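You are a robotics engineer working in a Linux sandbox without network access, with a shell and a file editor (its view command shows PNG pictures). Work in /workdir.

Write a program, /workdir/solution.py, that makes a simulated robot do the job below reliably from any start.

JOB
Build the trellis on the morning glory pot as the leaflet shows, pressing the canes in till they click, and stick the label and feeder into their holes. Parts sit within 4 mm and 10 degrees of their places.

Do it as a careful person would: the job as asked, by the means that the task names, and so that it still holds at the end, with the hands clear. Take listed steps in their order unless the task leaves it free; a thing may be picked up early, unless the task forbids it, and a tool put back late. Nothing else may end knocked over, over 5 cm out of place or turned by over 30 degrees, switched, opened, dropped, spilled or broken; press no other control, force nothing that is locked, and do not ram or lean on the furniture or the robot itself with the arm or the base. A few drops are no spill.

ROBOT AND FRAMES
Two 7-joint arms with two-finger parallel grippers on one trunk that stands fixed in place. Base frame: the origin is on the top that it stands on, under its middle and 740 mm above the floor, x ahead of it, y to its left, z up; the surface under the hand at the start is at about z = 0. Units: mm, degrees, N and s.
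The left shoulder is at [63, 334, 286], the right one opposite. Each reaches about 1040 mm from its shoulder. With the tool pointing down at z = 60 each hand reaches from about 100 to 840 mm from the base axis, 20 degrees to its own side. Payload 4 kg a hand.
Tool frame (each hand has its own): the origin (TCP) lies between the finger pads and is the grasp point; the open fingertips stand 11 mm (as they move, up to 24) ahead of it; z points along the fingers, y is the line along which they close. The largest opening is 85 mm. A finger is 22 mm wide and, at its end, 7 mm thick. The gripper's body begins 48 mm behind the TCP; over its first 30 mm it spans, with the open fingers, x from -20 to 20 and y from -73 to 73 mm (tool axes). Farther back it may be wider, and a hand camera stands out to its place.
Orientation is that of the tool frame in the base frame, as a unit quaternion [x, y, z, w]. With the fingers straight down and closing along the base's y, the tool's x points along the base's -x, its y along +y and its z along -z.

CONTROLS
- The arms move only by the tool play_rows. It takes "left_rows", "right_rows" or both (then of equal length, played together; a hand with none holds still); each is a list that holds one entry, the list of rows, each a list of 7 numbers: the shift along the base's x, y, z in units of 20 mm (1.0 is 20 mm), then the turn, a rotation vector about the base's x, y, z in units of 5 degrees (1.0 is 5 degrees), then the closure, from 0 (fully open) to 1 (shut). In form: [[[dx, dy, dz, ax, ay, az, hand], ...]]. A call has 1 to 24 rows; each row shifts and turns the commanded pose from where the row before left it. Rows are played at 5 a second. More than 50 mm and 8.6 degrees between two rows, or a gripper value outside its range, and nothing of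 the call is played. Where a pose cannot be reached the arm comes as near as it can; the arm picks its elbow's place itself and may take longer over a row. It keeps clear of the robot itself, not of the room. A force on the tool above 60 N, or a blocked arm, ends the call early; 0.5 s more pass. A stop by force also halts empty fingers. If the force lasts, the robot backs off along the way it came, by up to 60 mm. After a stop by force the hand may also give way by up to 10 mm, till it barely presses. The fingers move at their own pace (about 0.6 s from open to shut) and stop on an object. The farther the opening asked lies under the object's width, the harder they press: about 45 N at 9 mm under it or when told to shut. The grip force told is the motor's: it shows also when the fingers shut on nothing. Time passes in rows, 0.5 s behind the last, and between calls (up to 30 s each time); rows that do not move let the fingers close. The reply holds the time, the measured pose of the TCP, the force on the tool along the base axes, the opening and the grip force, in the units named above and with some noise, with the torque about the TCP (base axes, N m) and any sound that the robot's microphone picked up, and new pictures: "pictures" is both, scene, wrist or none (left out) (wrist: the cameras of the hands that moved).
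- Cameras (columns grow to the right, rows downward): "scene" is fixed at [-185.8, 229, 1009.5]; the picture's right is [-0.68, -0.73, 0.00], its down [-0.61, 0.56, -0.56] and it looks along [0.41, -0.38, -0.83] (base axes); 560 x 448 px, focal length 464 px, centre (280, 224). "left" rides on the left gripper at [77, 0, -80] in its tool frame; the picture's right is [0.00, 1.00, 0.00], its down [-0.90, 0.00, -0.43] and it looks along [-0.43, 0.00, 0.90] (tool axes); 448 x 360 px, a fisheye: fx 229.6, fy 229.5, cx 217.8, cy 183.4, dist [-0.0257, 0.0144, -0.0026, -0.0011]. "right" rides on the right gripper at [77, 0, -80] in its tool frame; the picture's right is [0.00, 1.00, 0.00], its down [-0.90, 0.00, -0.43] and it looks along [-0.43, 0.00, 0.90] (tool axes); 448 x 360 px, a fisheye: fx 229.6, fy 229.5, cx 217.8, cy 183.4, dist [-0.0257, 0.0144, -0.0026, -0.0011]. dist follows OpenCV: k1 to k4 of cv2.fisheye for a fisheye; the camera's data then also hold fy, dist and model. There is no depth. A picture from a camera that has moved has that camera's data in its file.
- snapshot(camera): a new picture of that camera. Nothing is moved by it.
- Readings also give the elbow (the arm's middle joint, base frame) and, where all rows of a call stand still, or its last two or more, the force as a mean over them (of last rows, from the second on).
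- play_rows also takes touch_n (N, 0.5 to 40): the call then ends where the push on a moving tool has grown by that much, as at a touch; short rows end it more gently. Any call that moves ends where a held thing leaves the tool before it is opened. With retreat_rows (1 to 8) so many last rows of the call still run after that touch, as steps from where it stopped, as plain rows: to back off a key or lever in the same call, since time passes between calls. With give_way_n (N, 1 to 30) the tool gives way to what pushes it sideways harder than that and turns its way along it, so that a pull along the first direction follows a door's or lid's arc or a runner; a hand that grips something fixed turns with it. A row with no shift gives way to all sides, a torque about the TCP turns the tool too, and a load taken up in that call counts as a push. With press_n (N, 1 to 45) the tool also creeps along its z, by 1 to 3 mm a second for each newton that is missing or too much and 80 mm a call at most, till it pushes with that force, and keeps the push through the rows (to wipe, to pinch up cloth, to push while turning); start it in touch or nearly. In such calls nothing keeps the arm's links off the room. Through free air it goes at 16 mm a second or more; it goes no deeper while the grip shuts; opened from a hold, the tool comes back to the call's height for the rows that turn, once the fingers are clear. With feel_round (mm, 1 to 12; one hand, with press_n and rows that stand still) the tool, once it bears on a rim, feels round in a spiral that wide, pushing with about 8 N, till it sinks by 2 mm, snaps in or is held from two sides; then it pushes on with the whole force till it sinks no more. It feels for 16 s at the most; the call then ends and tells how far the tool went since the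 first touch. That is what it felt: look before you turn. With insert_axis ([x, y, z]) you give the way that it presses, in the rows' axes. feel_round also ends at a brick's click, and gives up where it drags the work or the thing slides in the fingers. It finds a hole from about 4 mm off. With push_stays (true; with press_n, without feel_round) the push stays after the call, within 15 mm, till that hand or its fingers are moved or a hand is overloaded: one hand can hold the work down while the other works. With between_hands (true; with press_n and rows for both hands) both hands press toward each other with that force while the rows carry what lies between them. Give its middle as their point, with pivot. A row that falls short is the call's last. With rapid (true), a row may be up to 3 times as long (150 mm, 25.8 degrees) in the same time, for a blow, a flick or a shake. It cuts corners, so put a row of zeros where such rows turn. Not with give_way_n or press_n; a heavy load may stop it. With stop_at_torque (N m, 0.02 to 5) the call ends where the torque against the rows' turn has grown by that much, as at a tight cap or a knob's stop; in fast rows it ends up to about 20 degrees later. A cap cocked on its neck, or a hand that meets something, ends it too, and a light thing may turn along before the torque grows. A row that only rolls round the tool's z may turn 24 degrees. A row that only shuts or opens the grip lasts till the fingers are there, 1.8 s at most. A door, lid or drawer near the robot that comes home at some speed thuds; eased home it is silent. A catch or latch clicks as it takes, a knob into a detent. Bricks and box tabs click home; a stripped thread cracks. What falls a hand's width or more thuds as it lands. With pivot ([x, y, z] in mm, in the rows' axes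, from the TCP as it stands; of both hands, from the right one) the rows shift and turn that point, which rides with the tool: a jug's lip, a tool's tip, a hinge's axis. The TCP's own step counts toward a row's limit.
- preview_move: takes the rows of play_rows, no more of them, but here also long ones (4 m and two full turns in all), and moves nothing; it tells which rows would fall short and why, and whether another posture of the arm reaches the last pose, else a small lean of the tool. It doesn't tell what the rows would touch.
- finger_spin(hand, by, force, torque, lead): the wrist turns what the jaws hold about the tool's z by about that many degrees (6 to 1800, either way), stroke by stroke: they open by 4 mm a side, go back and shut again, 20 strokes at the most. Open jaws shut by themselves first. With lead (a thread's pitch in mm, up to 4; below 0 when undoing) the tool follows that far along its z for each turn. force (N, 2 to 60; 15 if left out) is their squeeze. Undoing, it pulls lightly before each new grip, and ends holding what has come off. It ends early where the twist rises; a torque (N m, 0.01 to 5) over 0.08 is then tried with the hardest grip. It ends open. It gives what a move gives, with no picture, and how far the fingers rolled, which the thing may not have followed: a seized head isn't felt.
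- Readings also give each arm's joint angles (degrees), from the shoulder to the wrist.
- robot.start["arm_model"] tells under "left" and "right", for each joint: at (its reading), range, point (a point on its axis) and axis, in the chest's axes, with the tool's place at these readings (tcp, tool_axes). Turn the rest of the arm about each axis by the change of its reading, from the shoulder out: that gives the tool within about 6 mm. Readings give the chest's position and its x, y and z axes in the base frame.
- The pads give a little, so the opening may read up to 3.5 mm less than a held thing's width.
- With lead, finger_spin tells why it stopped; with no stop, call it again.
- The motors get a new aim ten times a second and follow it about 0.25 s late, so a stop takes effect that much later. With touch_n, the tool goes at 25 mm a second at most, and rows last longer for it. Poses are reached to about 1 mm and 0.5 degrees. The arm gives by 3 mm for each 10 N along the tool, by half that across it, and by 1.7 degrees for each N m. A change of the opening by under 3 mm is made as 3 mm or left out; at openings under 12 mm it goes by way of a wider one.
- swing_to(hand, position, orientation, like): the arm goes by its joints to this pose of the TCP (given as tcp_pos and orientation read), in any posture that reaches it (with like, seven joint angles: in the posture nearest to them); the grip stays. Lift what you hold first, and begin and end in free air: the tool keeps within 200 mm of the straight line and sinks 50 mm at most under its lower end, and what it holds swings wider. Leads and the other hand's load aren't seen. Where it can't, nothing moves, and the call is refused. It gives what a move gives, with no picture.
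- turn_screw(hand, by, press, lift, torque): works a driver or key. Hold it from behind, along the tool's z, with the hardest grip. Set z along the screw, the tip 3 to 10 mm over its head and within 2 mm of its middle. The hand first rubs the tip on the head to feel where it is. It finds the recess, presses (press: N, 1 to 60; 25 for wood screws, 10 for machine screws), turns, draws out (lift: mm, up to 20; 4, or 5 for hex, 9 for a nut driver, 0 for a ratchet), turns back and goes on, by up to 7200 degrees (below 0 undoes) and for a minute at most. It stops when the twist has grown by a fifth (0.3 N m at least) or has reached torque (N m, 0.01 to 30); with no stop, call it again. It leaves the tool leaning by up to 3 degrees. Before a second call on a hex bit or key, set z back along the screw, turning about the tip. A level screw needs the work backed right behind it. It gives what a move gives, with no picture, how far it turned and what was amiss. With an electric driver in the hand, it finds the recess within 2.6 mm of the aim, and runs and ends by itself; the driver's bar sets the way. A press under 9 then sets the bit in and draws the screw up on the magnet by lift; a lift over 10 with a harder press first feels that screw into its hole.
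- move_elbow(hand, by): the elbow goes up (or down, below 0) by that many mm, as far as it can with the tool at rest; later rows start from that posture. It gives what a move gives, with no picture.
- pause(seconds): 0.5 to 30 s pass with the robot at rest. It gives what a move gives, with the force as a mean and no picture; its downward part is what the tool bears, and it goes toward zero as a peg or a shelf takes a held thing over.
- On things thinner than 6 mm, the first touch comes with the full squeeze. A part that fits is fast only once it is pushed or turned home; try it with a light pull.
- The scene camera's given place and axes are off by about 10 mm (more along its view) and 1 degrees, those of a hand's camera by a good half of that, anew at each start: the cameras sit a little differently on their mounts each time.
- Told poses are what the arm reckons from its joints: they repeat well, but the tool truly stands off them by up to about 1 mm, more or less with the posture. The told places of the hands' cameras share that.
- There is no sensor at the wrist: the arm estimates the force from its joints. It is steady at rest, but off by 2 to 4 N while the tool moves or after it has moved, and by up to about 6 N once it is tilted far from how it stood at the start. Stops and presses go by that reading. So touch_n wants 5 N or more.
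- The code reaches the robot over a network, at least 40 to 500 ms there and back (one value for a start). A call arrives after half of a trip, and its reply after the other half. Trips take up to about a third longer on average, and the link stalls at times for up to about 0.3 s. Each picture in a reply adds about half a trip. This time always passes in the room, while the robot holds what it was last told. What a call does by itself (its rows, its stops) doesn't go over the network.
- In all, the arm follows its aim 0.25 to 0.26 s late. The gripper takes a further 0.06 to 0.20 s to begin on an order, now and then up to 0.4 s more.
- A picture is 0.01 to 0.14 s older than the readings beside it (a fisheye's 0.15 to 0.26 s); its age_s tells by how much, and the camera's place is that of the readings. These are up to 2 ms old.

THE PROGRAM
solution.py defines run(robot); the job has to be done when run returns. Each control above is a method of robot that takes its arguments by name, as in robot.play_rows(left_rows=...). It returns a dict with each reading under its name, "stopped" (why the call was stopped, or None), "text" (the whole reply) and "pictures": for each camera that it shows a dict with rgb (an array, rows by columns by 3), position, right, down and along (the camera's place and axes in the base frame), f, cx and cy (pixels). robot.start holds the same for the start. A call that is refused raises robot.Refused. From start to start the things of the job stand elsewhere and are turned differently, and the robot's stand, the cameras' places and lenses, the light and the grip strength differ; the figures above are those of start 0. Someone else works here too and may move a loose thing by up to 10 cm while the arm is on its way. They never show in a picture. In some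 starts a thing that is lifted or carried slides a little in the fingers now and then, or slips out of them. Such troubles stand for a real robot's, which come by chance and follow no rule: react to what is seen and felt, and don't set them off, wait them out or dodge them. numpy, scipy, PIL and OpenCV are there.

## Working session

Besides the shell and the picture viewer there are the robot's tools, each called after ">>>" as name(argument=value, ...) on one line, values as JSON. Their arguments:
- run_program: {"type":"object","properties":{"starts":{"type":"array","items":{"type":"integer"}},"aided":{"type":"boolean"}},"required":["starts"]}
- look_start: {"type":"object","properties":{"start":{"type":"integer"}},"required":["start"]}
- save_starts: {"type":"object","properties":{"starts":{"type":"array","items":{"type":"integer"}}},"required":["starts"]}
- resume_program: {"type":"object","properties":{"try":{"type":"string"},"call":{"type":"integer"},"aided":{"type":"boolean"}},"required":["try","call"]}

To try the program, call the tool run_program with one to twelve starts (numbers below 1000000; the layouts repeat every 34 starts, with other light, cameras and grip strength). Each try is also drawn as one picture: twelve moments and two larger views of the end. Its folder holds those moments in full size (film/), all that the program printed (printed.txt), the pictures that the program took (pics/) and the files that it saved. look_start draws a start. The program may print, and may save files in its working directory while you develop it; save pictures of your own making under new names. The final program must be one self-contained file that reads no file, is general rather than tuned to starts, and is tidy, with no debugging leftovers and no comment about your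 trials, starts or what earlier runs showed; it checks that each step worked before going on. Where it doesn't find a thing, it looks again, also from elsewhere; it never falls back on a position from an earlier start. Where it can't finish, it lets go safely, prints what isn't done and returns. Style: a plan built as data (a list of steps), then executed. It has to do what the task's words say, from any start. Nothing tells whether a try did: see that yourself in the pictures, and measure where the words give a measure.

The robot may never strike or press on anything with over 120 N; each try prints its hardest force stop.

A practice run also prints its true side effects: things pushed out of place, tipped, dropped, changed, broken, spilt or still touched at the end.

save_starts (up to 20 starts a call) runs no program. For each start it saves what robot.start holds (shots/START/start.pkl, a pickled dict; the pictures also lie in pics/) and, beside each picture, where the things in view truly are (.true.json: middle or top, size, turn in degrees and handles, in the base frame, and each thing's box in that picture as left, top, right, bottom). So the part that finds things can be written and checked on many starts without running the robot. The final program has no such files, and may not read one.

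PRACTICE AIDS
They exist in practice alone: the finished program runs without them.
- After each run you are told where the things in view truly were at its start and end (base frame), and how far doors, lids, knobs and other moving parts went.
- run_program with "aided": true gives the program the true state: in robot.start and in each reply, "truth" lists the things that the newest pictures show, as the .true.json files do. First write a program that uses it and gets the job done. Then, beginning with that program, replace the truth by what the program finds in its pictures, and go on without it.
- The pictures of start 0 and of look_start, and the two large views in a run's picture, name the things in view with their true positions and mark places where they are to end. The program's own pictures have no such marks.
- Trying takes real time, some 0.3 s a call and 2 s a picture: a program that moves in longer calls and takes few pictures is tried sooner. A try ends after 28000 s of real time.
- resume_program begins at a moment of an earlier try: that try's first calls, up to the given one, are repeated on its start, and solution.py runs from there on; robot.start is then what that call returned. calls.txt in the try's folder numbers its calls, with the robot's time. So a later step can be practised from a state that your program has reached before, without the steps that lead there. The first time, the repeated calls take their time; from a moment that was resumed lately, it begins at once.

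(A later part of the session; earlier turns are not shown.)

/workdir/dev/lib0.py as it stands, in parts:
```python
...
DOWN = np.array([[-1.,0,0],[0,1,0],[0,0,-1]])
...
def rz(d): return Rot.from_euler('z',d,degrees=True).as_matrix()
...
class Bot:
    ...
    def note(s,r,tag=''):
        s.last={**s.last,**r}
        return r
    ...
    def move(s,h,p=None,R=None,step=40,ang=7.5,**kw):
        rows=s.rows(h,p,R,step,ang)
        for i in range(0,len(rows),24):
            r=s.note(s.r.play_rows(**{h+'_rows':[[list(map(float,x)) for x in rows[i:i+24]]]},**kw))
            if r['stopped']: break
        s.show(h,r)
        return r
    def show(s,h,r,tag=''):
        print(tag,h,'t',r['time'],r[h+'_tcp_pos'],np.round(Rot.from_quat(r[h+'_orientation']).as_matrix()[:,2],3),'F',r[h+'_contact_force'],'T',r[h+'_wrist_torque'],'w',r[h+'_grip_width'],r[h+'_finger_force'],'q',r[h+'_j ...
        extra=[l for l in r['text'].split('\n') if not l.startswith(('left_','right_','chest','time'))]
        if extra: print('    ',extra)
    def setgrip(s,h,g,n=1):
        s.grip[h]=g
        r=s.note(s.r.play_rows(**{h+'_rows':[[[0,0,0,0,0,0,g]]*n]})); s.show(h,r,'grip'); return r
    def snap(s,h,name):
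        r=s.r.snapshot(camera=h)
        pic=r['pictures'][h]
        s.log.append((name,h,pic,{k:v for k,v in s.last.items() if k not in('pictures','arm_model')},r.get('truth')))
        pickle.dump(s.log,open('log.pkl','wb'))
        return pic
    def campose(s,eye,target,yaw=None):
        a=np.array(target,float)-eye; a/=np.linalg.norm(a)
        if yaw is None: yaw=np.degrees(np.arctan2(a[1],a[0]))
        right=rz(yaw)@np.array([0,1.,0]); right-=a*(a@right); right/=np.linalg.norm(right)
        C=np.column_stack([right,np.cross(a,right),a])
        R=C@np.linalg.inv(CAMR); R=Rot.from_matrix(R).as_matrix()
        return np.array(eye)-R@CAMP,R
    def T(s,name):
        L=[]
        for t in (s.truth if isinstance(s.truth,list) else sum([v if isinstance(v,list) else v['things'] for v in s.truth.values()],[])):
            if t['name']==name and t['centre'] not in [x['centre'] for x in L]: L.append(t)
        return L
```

View /workdir/v/a.png

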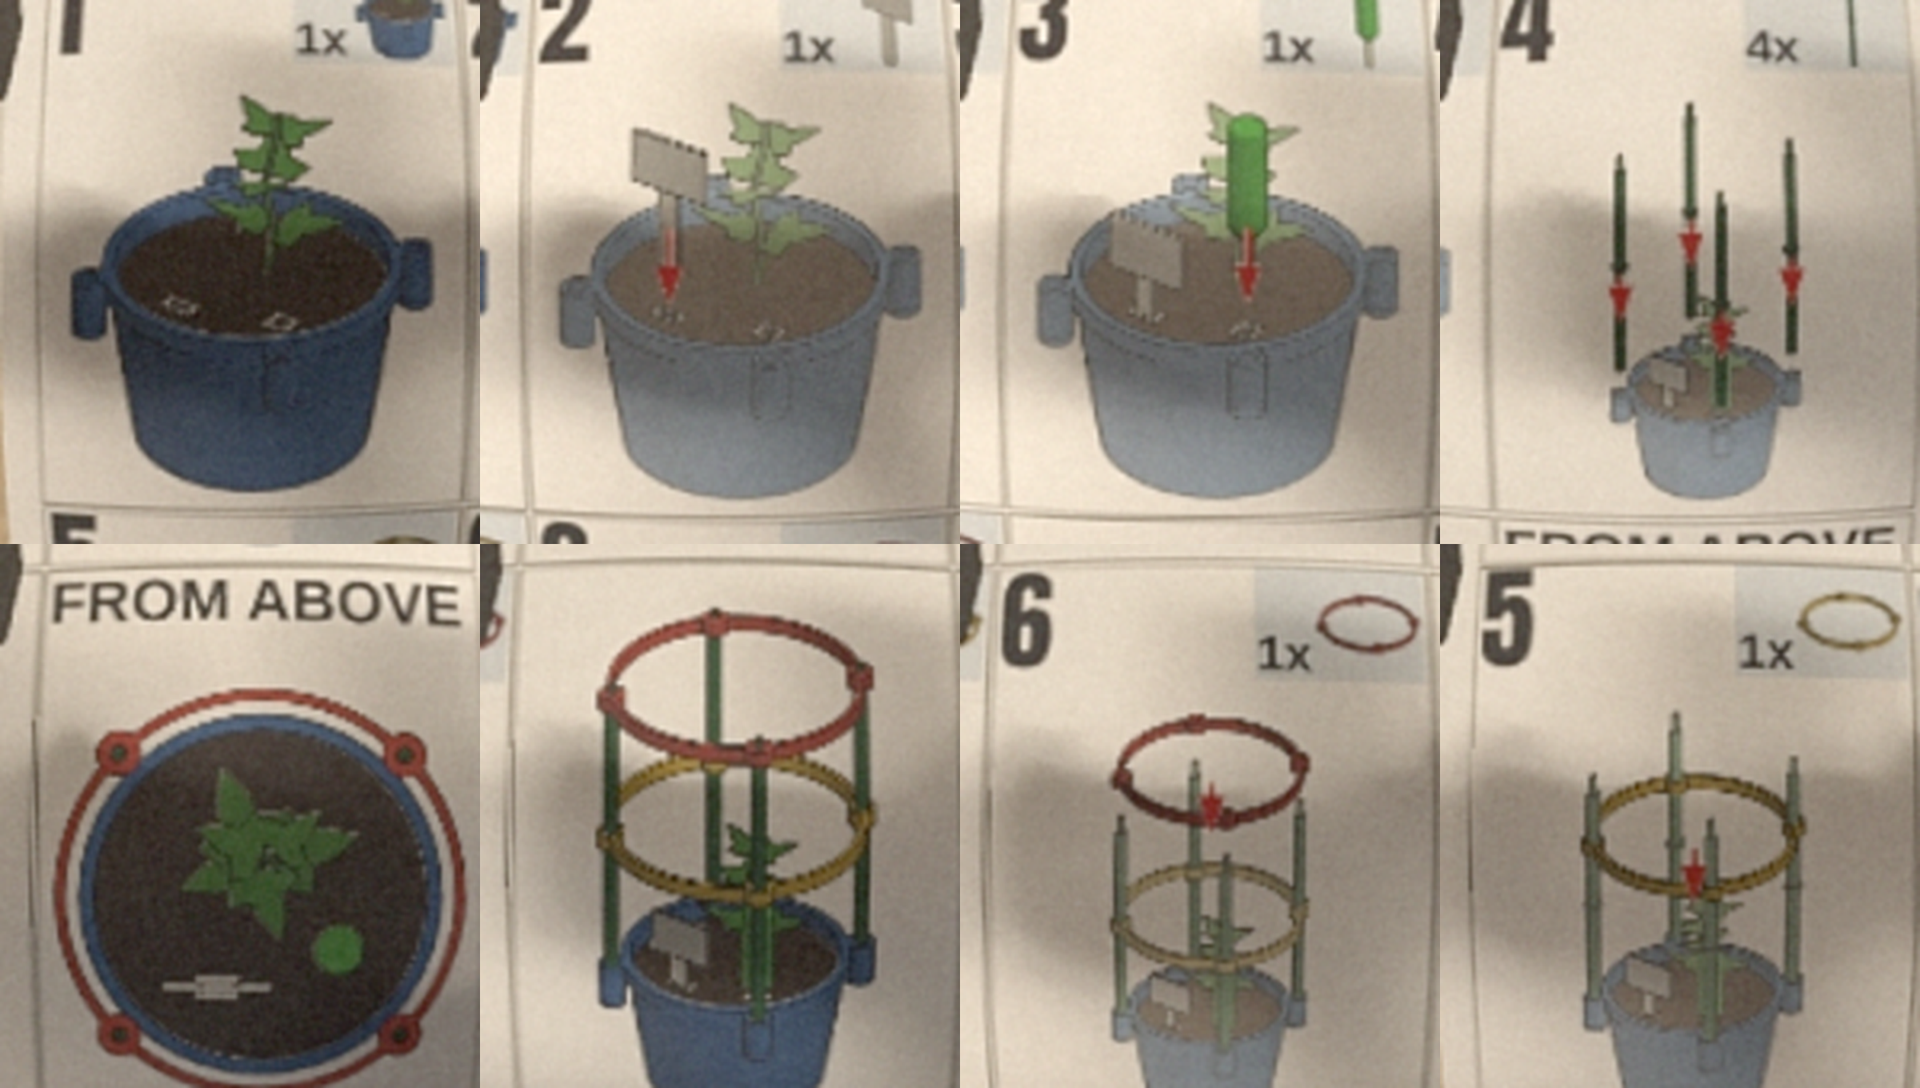

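View /workdir/v/b.png

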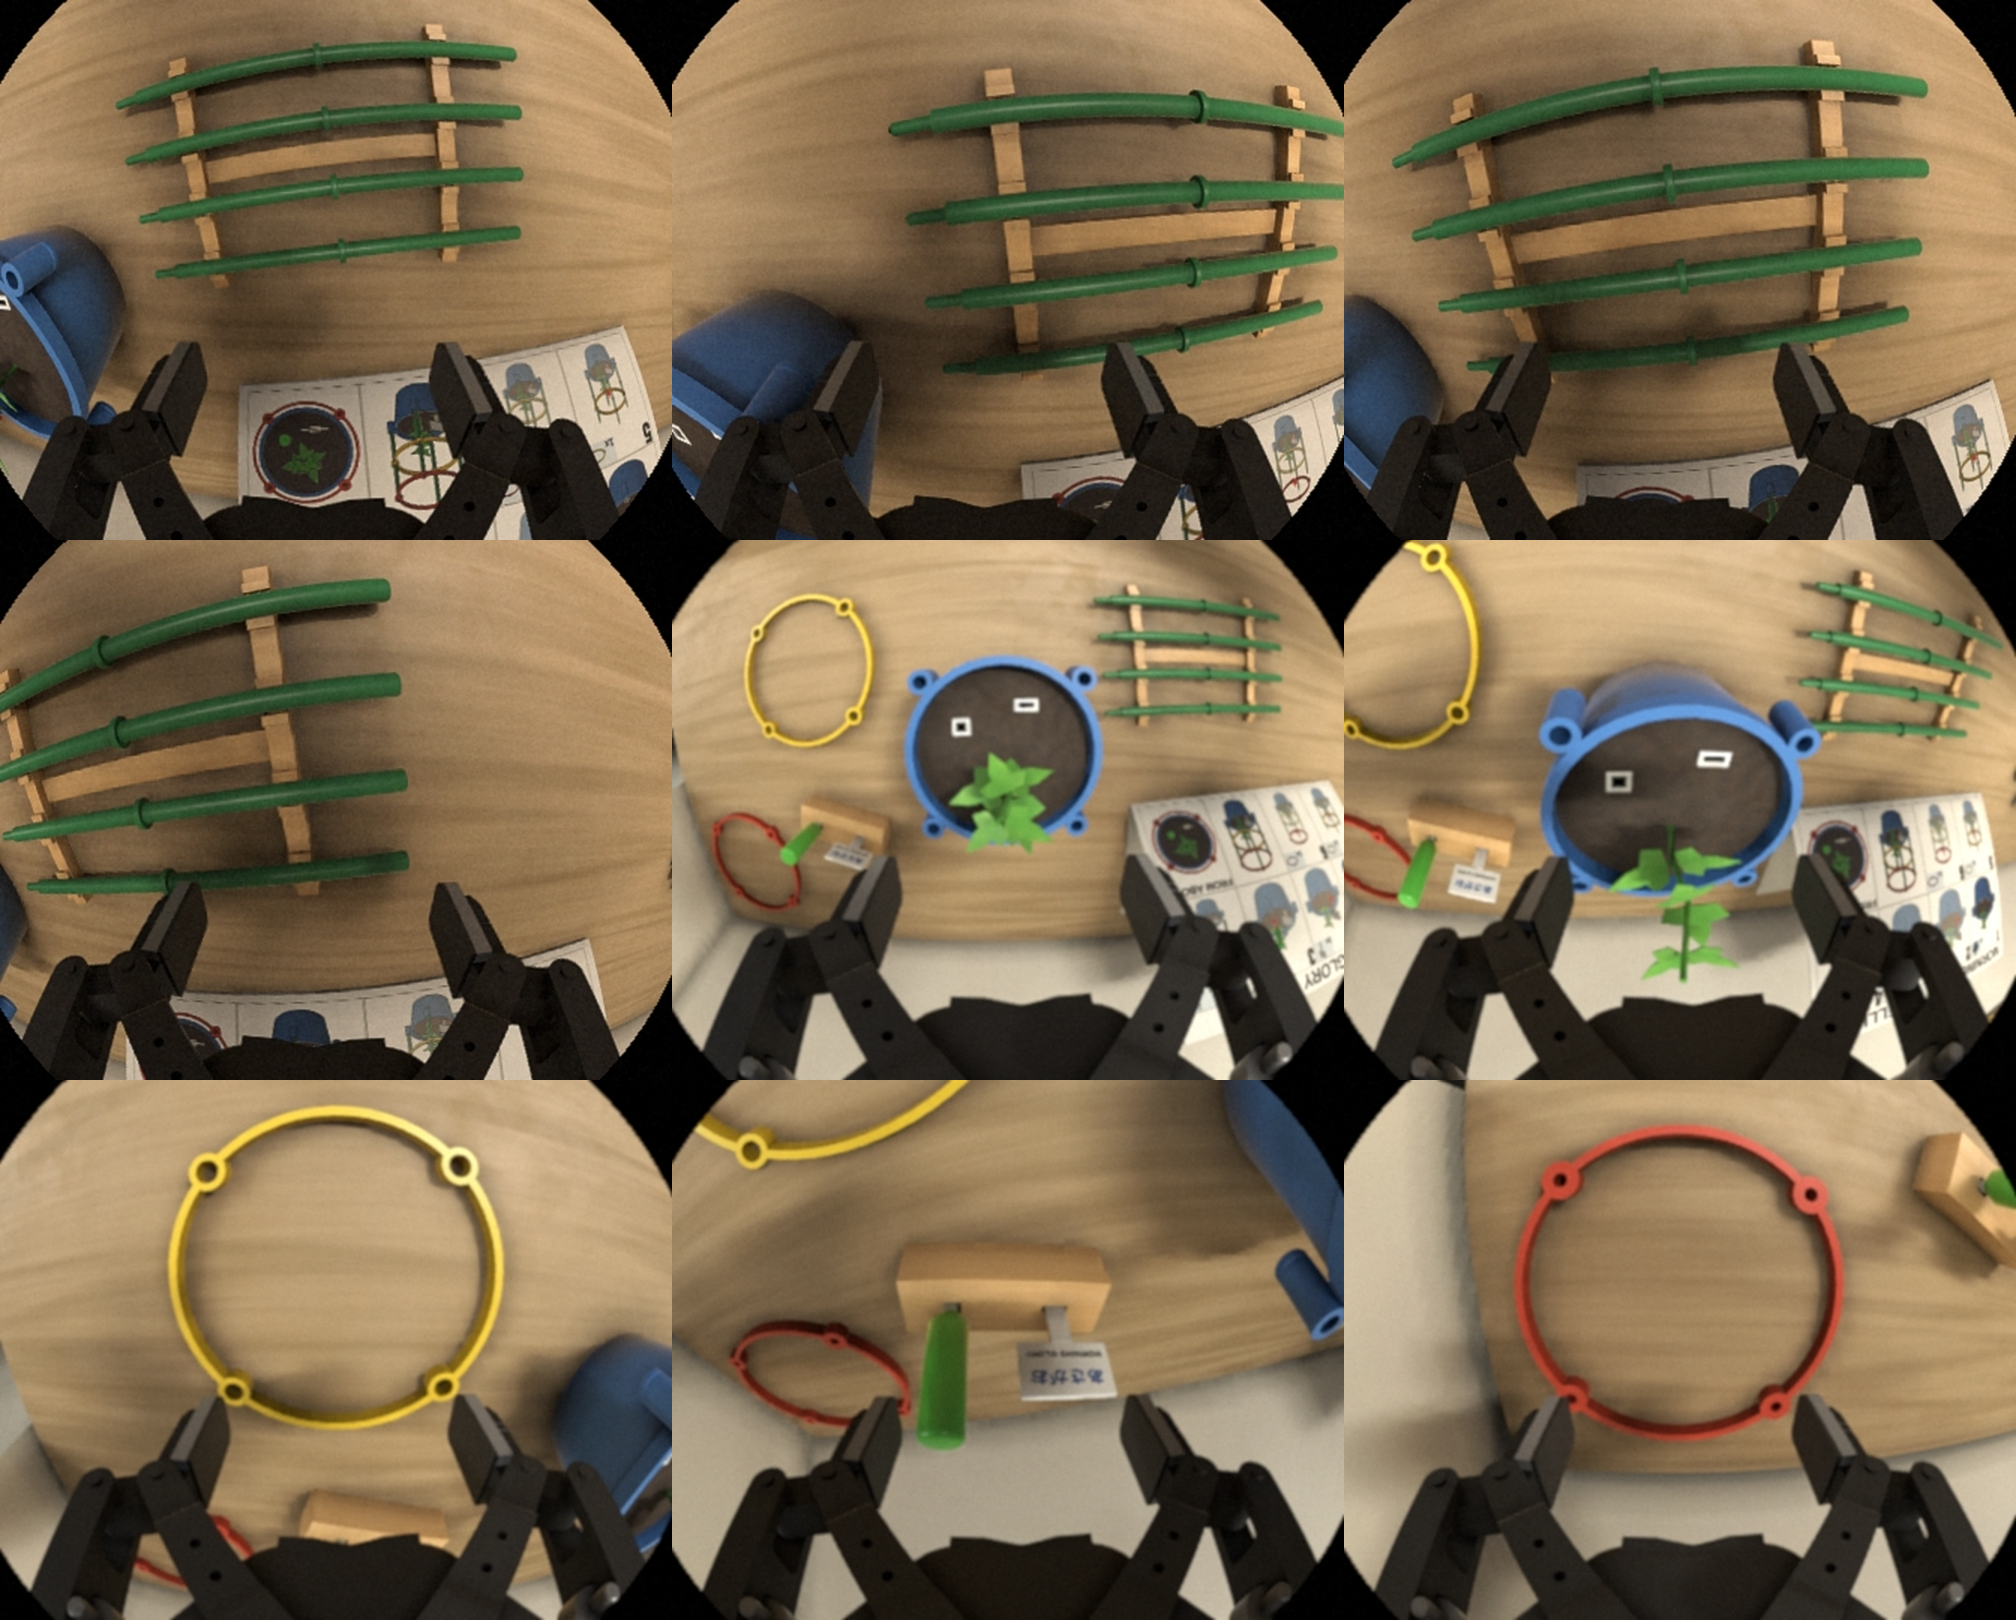

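```bash
cd /workdir; cat > dev/geo.py <<'E'
import numpy as np, cv2, pickle, json
def proj(pic,P):
    C=np.array([pic['right'],pic['down'],pic['along']]); q=(P-pic['position'])@C.T
    if pic.get('model')=='fisheye':
        r=np.hypot(q[...,0],q[...,1])+1e-9; t=np.arctan2(r,q[...,2]); k=pic['dist']; t2=t*t
        td=t*(1+t2*(k[0]+t2*(k[1]+t2*(k[2]+t2*k[3])))); td=np.where(t>1.35,10,td)
        return np.stack([pic['cx']+pic['f']*td*q[...,0]/r,pic['cy']+pic['fy']*td*q[...,1]/r],-1)
    z=np.maximum(q[...,2],1)
    return np.stack([pic['cx']+pic['f']*q[...,0]/z,pic['cy']+pic['f']*q[...,1]/z],-1)
def ortho(pic,x0,x1,y0,y1,z,res):
    X,Y=np.meshgrid(np.arange(x1,x0,-res),np.arange(y1,y0,-res),indexing='ij')
    uv=proj(pic,np.stack([X,Y,np.full_like(X,z,dtype=float)],-1)).astype('f4')
    return cv2.remap(pic['rgb'],uv[...,0],uv[...,1],cv2.INTER_CUBIC)
def grid(im,x0,x1,y0,y1,res,st):
    im=im.copy()
    for x in range(int(np.ceil(x0/st))*st,int(x1),st):
        r=int(round((x1-x)/res)); cv2.line(im,(0,r),(8,r),(0,255,255)); cv2.putText(im,str(x),(10,r+4),0,0.4,(0,255,255))
        for y in range(int(np.ceil(y0/st))*st,int(y1),st):
            c=int(round((y1-y)/res)); cv2.drawMarker(im,(c,r),(0,255,255),cv2.MARKER_CROSS,5)
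    for y in range(int(np.ceil(y0/st))*st,int(y1),st):
        c=int(round((y1-y)/res)); cv2.putText(im,str(y),(c-12,12),0,0.4,(0,255,255))
    return im
def save(n,im): cv2.imwrite(n,np.ascontiguousarray(im[...,::-1]))
E
cd dev; python3 -c "
from geo import *
out=[]
for s,c,py in [(5,'scene',90),(3,'scene',-610),(0,'scene',-210),(24,'scene',140)]:
    d=pickle.load(open(f'../shots/{s}/start.pkl','rb'))
    a=(-200,900,py-800,py+800)
    out.append(grid(ortho(d['pictures'][c],*a,0,2),*a,2,100))
save('../v/a.png',np.vstack([np.hstack(out[:2]),np.hstack(out[2:])]))
"
```

```text
(no output)
```

View /workdir/v/a.png

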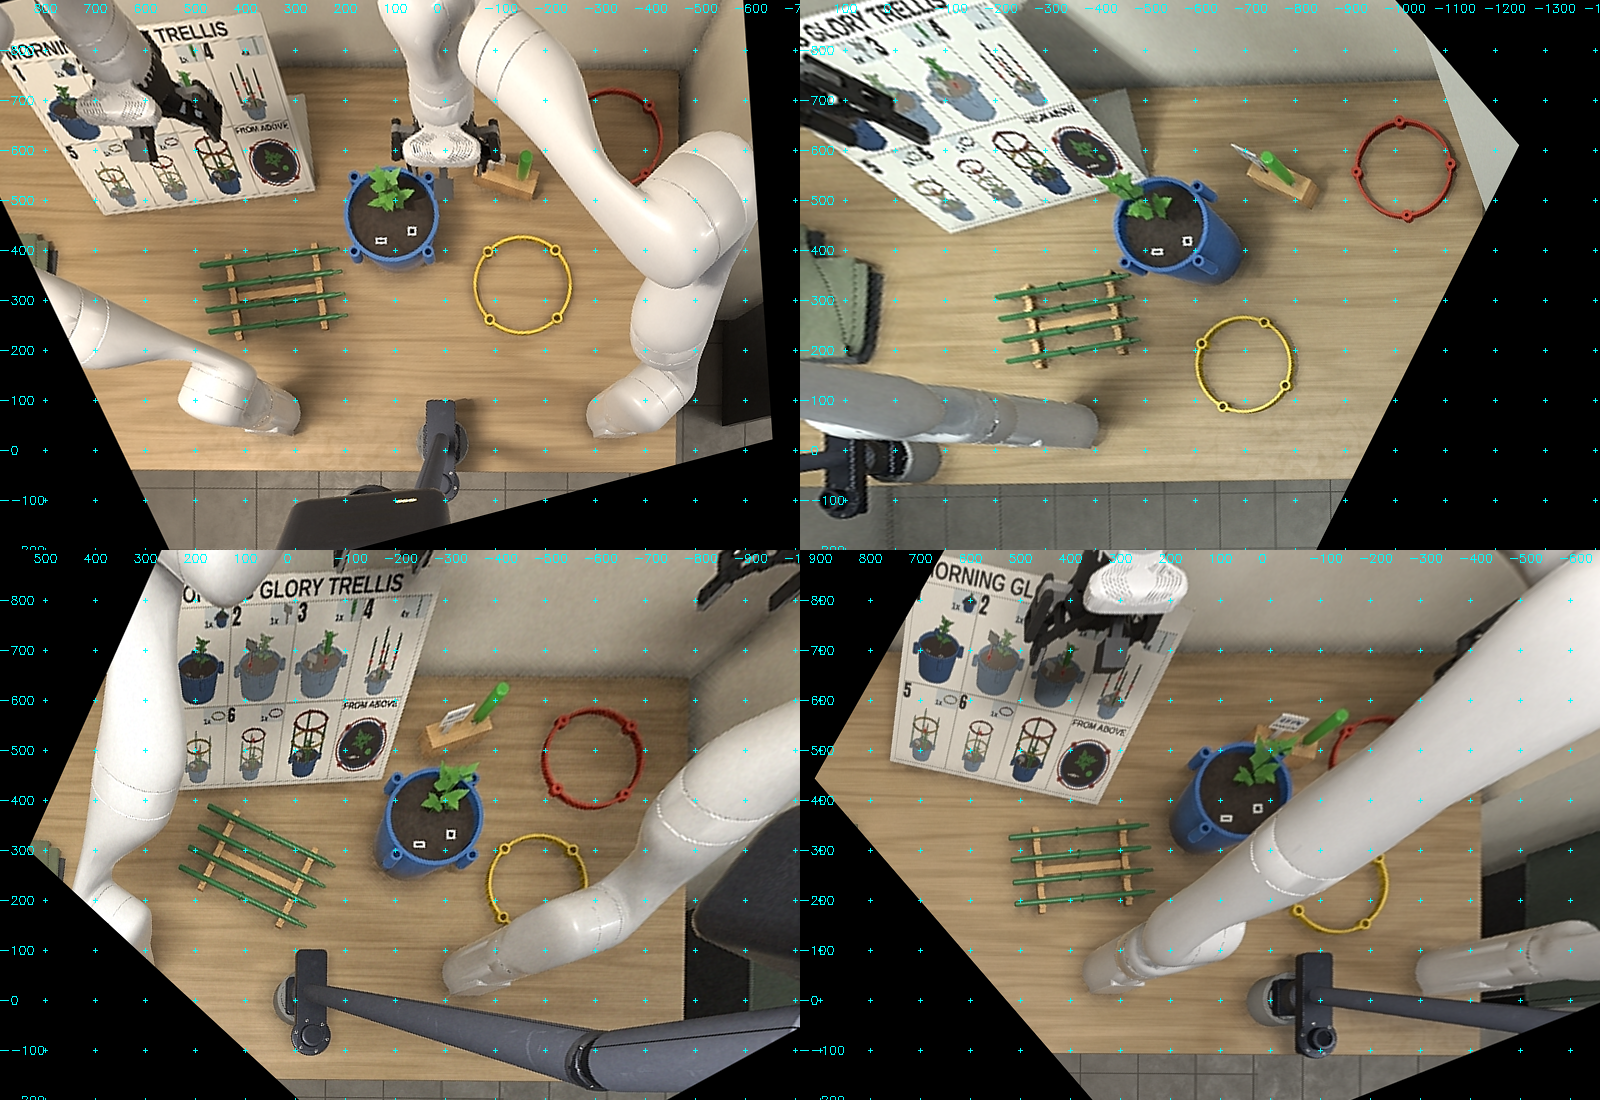

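```bash
cd /workdir; cat > dev/e2.py <<'E'
def run(robot):
    b=Bot(robot)
    pot=np.array(b.T('morning glory pot')[0]['centre'])*[1,1,0]
    ye=np.array(b.T('yellow hoop')[0]['centre'])*[1,1,0]
    re=np.array(b.T('red hoop')[0]['centre'])*[1,1,0]
    lab=np.array(b.T('plant label')[0]['centre']); fee=np.array(b.T('plant feeder')[0]['centre'])
    can=np.mean([t['centre'] for t in b.T('green cane')],0)
    def go(h,p,R,name=None):
        b.move(h,p,R)
        if name:
            r=b.note(robot.pause(seconds=0.5)); b.show(h,r,'  p'); b.snap(h,name)
    h='right'
    go(h,pot+[0,0,290],DOWN,'pot')
    for i in range(3):
        r=b.note(robot.pause(seconds=0.5)); b.show(h,r,'  p')
    for i in range(3):
        r=b.note(robot.play_rows(right_rows=[[[0,0,0,0,0,0,0]]])); b.show(h,r,'  z')
    for i in range(6):
        r=b.note(robot.play_rows(right_rows=[[[0.025,0,0,0,0,0,0]]])); b.show(h,r,'  0.5x')
    for i in range(6):
        r=b.note(robot.play_rows(right_rows=[[[-0.025,0,0,0,0,0,0]]])); b.show(h,r,'  -0.5x')
    for yaw in (0,45,90,135,-45,-90):
        R=rz(yaw)@DOWN
        if yaw==-45: go(h,pot+[0,0,260],DOWN)
        go(h,pot+[0,0,245]+rz(yaw)@[20,0,0],R,'pot')
    go(h,pot+[0,0,260],DOWN)
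    p,R=b.campose(pot+[-150,-40,250],pot+[0,0,100],0); go(h,p,R,'pot')
    p,R=b.campose(pot+[-150,-150,220],pot+[0,0,130],45); go(h,p,R,'pot')
    go(h,ye+[0,0,300],DOWN,'yellow')
    for yaw in (0,90,45):
        R=rz(yaw)@DOWN
        go(h,ye+[0,0,140]+rz(yaw)@[40,0,0],R,'yellow')
    go(h,ye+[40,0,100],DOWN,'yellow')
    go(h,ye+[40,0,200],DOWN)
    m=(lab+fee)/2
    for e in ([-150,-30,130],[-100,-130,130],[-60,0,190]):
        p,R=b.campose(m+e,m); go(h,p,R,'block')
    go(h,re+[0,0,250],DOWN)
    go(h,re+[30,0,110],DOWN,'red')
    go(h,re+[0,30,130],rz(60)@DOWN,'red')
    go(h,re+[-100,0,350],DOWN)
    h='left'
    go(h,can+[40,0,300],DOWN,'canes')
    for yaw in (0,-45,-90):
        R=rz(yaw)@DOWN
        go(h,can+[0,0,150]+rz(yaw)@[40,0,0],R,'canes')
    go(h,can+[40,0,300],DOWN)
    for yaw in (0,-45,-90,-135):
        R=rz(yaw)@DOWN
        go(h,pot+[0,0,250]+rz(yaw)@[20,0,0],R,'pot')
    p,R=b.campose(pot+[-150,150,220],pot+[0,0,130],-45); go(h,p,R,'pot')
    go(h,can+[40,0,300],DOWN)
    print([ (g, b.setgrip(h,g)[h+'_grip_width'], b.snap(h,'grip') is None) for g in (0.2,0.4,0.5,0.6,0.7,0.8,0.9,1.0)])
E
cat dev/lib0.py dev/e2.py > solution.py
```

```text
(no output)
```

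>>> run_program(starts=[5,20], aided=true)

```text
start 5: the program ran to its end; ended at 139 s after 125 calls; force stops 0; side effects: pressed on wall left hall with the arm or base; picture: runs/005_start5/film.png
truly, at the start (base frame, mm): yellow hoop middle [314.0, -155.0, 6.0], turned 2.0 degrees; red hoop middle [603.0, -333.0, 6.0], turned -93.0 degrees; plant label middle [529.0, -92.0, 51.0], turned -107.0 degrees; plant feeder middle [510.0, -151.0, 62.0], turned -107.0 degrees; green cane middle [233.0, 323.0, 17.0], turned -173.0 degrees; green cane middle [275.0, 328.0, 17.0], turned 7.0 degrees; green cane middle [319.0, 334.0, 17.0], turned 7.0 degrees; green cane middle [362.0, 340.0, 17.0], turned 7.0 degrees; morning glory pot middle [405.0, 90.0, 106.0], turned -90.0 degrees; trellis leaflet middle [568.0, 474.0, 133.0], turned -83.0 degrees; label block middle [520.0, -120.0, 18.0], turned -107.0 degrees; cane rest middle [298.0, 329.0, 8.0], turned -83.0 degrees
truly, at the end (base frame, mm): yellow hoop middle [314.0, -155.0, 6.0], turned 2.0 degrees; red hoop middle [603.0, -333.0, 6.0], turned -93.0 degrees; plant label middle [529.0, -92.0, 51.0], turned -107.0 degrees; plant feeder middle [510.0, -151.0, 62.0], turned -107.0 degrees; green cane middle [233.0, 323.0, 17.0], turned -173.0 degrees; green cane middle [275.0, 328.0, 17.0], turned 7.0 degrees; green cane middle [319.0, 334.0, 17.0], turned 7.0 degrees; green cane middle [362.0, 340.0, 17.0], turned 7.0 degrees; cane rest middle [298.0, 329.0, 8.0], turned -83.0 degrees; trellis leaflet middle [568.0, 474.0, 133.0], turned -83.0 degrees; morning glory pot middle [405.0, 90.0, 106.0], turned -90.0 degrees; label block middle [520.0, -120.0, 18.0], turned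 -107.0 degrees
rn about the tool's z of: [70.0, -350.0]", 'hardest press of base, trunk or arm so far: 132 N', 'stops so far: 5']
grip left t 130.5 [336.9, 330.4, 317.2] [-0.002  0.    -1.   ] F [0.1, -0.6, 0.7] T [0.2, 0.1, -0.09] w 51.3 0.0 q [118.3, -51.4, 54.1, 109.4, 40.4, 103.0, 113.3] stop None
     ["left joints allow a turn about the tool's z of: [70.0, -350.0]", 'hardest press of base, trunk or arm so far: 132 N', 'stops so far: 5']
grip left t 131.8 [336.9, 330.4, 317.2] [-0.002  0.    -1.   ] F [0.2, -0.6, 0.7] T [0.19, 0.11, -0.09] w 42.5 0.2 q [118.3, -51.4, 54.1, 109.4, 40.4, 103.0, 113.3] stop None
     ["left joints allow a turn about the tool's z of: [70.0, -350.0]", 'hardest press of base, trunk or arm so far: 132 N', 'stops so far: 5']
grip left t 133.1 [336.9, 330.4, 317.2] [-0.004  0.    -1.   ] F [0.1, -0.6, 0.7] T [0.19, 0.11, -0.08] w 34.3 0.0 q [118.3, -51.4, 54.2, 109.4, 40.4, 103.0, 113.3] stop None
     ["left joints allow a turn about the tool's z of: [70.0, -350.0]", 'hardest press of base, trunk or arm so far: 132 N', 'stops so far: 5']
grip left t 134.5 [336.9, 330.4, 317.1] [-0.004  0.    -1.   ] F [0.2, -0.7, 0.7] T [0.2, 0.12, -0.09] w 25.3 0.1 q [118.3, -51.4, 54.2, 109.5, 40.4, 103.0, 113.3] stop None
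     ["left joints allow a turn about the tool's z of: [70.0, -350.0]", 'hardest press of base, trunk or arm so far: 132 N', 'stops so far: 5']
grip left t 136.0 [336.9, 330.5, 317.1] [-0.004  0.    -1.   ] F [0.1, -0.5, 0.7] T [0.18, 0.1, -0.08] w 17.2 0.0 q [118.3, -51.4, 54.2, 109.5, 40.4, 103.0, 113.3] stop None
     ["left joints allow a turn about the tool's z of: [70.0, -350.0]", 'hardest press of base, trunk or arm so far: 132 N', 'stops so far: 5']
grip left t 137.3 [336.9, 330.5, 317.1] [-0.004  0.    -1.   ] F [0.1, -0.6, 0.7] T [0.2, 0.11, -0.08] w 8.8 0.0 q [118.3, -51.4, 54.2, 109.5, 40.4, 103.0, 113.3] stop None
     ["left joints allow a turn about the tool's z of: [70.0, -350.0]", 'hardest press of base, trunk or arm so far: 132 N', 'stops so far: 5']
grip left t 138.7 [336.9, 330.5, 317.0] [-0.004 -0.    -1.   ] F [0.1, -0.6, 0.8] T [0.18, 0.1, -0.09] w 0.0 37.1 q [118.3, -51.4, 54.2, 109.5, 40.4, 103.0, 113.3] stop None
     ["left joints allow a turn about the tool's z of: [70.0, -350.0]", 'hardest press of base, trunk or arm so far: 132 N', 'stops so far: 5']
[(0.2, 68.4, False), (0.4, 51.3, False), (0.5, 42.5, False), (0.6, 34.3, False), (0.7, 25.3, False), (0.8, 17.2, False), (0.9, 8.8, False), (1.0, 0.0, False)]

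start 20: the program ran to its end; ended at 168 s after 125 calls; force stops 0; side effects: none; picture: runs/005_start20/film.png
truly, at the start (base frame, mm): yellow hoop middle [345.0, -135.0, 6.0], turned 170.0 degrees; red hoop middle [605.0, -288.0, 6.0], turned -26.0 degrees; plant label middle [564.0, 16.0, 51.0], turned -64.0 degrees; plant feeder middle [590.0, -40.0, 62.0], turned -64.0 degrees; green cane middle [226.0, 318.0, 17.0], turned -162.0 degrees; green cane middle [266.0, 331.0, 17.0], turned 18.0 degrees; green cane middle [307.0, 345.0, 17.0], turned 18.0 degrees; green cane middle [349.0, 359.0, 17.0], turned 18.0 degrees; trellis leaflet middle [612.0, 482.0, 133.0], turned -99.0 degrees; morning glory pot middle [405.0, 90.0, 106.0], turned -90.0 degrees; cane rest middle [288.0, 336.0, 8.0], turned -72.0 degrees; label block middle [577.0, -11.0, 18.0], turned -64.0 degrees
truly, at the end (base frame, mm): yellow hoop middle [345.0, -135.0, 6.0], turned 170.0 degrees; red hoop middle [605.0, -288.0, 6.0], turned -26.0 degrees; plant label middle [564.0, 16.0, 51.0], turned -64.0 degrees; plant feeder middle [590.0, -40.0, 62.0], turned -64.0 degrees; green cane middle [226.0, 318.0, 17.0], turned -162.0 degrees; green cane middle [266.0, 331.0, 17.0], turned 18.0 degrees; green cane middle [307.0, 345.0, 17.0], turned 18.0 degrees; green cane middle [349.0, 359.0, 17.0], turned 18.0 degrees; cane rest middle [288.0, 336.0, 8.0], turned -72.0 degrees; morning glory pot middle [405.0, 90.0, 106.0], turned -90.0 degrees; trellis leaflet middle [612.0, 482.0, 133.0], turned -99.0 degrees; label block middle [577.0, -11.0, 18.0], turned -64.0 degrees
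bout the tool's z of: [350.0, 0.0]", 'hardest press of base, trunk or arm so far: 139 N', 'stops so far: 5']
grip left t 156.5 [326.8, 338.8, 316.7] [-0.002 -0.006 -1.   ] F [-1.4, 0.1, -0.3] T [-0.27, -0.24, 0.08] w 51.3 0.0 q [-167.1, 4.8, -161.6, 109.2, 1.3, 75.5, -175.1] stop None
     ["left joints allow a turn about the tool's z of: [350.0, 0.0]", 'hardest press of base, trunk or arm so far: 139 N', 'stops so far: 5']
grip left t 158.2 [326.8, 338.8, 316.6] [-0.002 -0.006 -1.   ] F [-1.4, 0.2, -0.3] T [-0.28, -0.24, 0.08] w 42.3 0.1 q [-167.1, 4.8, -161.6, 109.2, 1.3, 75.5, -175.1] stop None
     ["left joints allow a turn about the tool's z of: [350.0, 0.0]", 'hardest press of base, trunk or arm so far: 139 N', 'stops so far: 5']
grip left t 159.8 [326.8, 338.8, 316.6] [-0.002 -0.006 -1.   ] F [-1.4, 0.1, -0.3] T [-0.26, -0.23, 0.09] w 34.5 0.0 q [-167.1, 4.8, -161.6, 109.2, 1.3, 75.5, -175.1] stop None
     ["left joints allow a turn about the tool's z of: [350.0, 0.0]", 'hardest press of base, trunk or arm so far: 139 N', 'stops so far: 5']
grip left t 161.6 [326.8, 338.8, 316.6] [-0.002 -0.006 -1.   ] F [-1.4, 0.1, -0.3] T [-0.26, -0.24, 0.09] w 25.3 0.1 q [-167.1, 4.8, -161.6, 109.2, 1.3, 75.5, -175.1] stop None
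     ["left joints allow a turn about the tool's z of: [350.0, 0.0]", 'hardest press of base, trunk or arm so far: 139 N', 'stops so far: 5']
grip left t 163.2 [326.8, 338.8, 316.5] [-0.002 -0.006 -1.   ] F [-1.4, 0.2, -0.3] T [-0.27, -0.23, 0.09] w 17.2 0.1 q [-167.1, 4.8, -161.6, 109.2, 1.3, 75.5, -175.1] stop None
     ["left joints allow a turn about the tool's z of: [350.0, 0.0]", 'hardest press of base, trunk or arm so far: 139 N', 'stops so far: 5']
grip left t 165.2 [326.8, 338.8, 316.5] [-0.002 -0.006 -1.   ] F [-1.3, 0.1, -0.3] T [-0.25, -0.23, 0.09] w 8.7 0.0 q [-167.1, 4.8, -161.6, 109.2, 1.3, 75.5, -175.1] stop None
     ["left joints allow a turn about the tool's z of: [350.0, 0.0]", 'hardest press of base, trunk or arm so far: 139 N', 'stops so far: 5']
grip left t 167.0 [326.8, 338.8, 316.4] [-0.002 -0.006 -1.   ] F [-1.3, 0.1, -0.3] T [-0.27, -0.22, 0.09] w 0.0 44.2 q [-167.1, 4.8, -161.6, 109.2, 1.3, 75.5, -175.1] stop None
     ["left joints allow a turn about the tool's z of: [350.0, 0.0]", 'hardest press of base, trunk or arm so far: 139 N', 'stops so far: 5']
[(0.2, 68.3, False), (0.4, 51.3, False), (0.5, 42.3, False), (0.6, 34.5, False), (0.7, 25.3, False), (0.8, 17.2, False), (0.9, 8.7, False), (1.0, 0.0, False)]
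```

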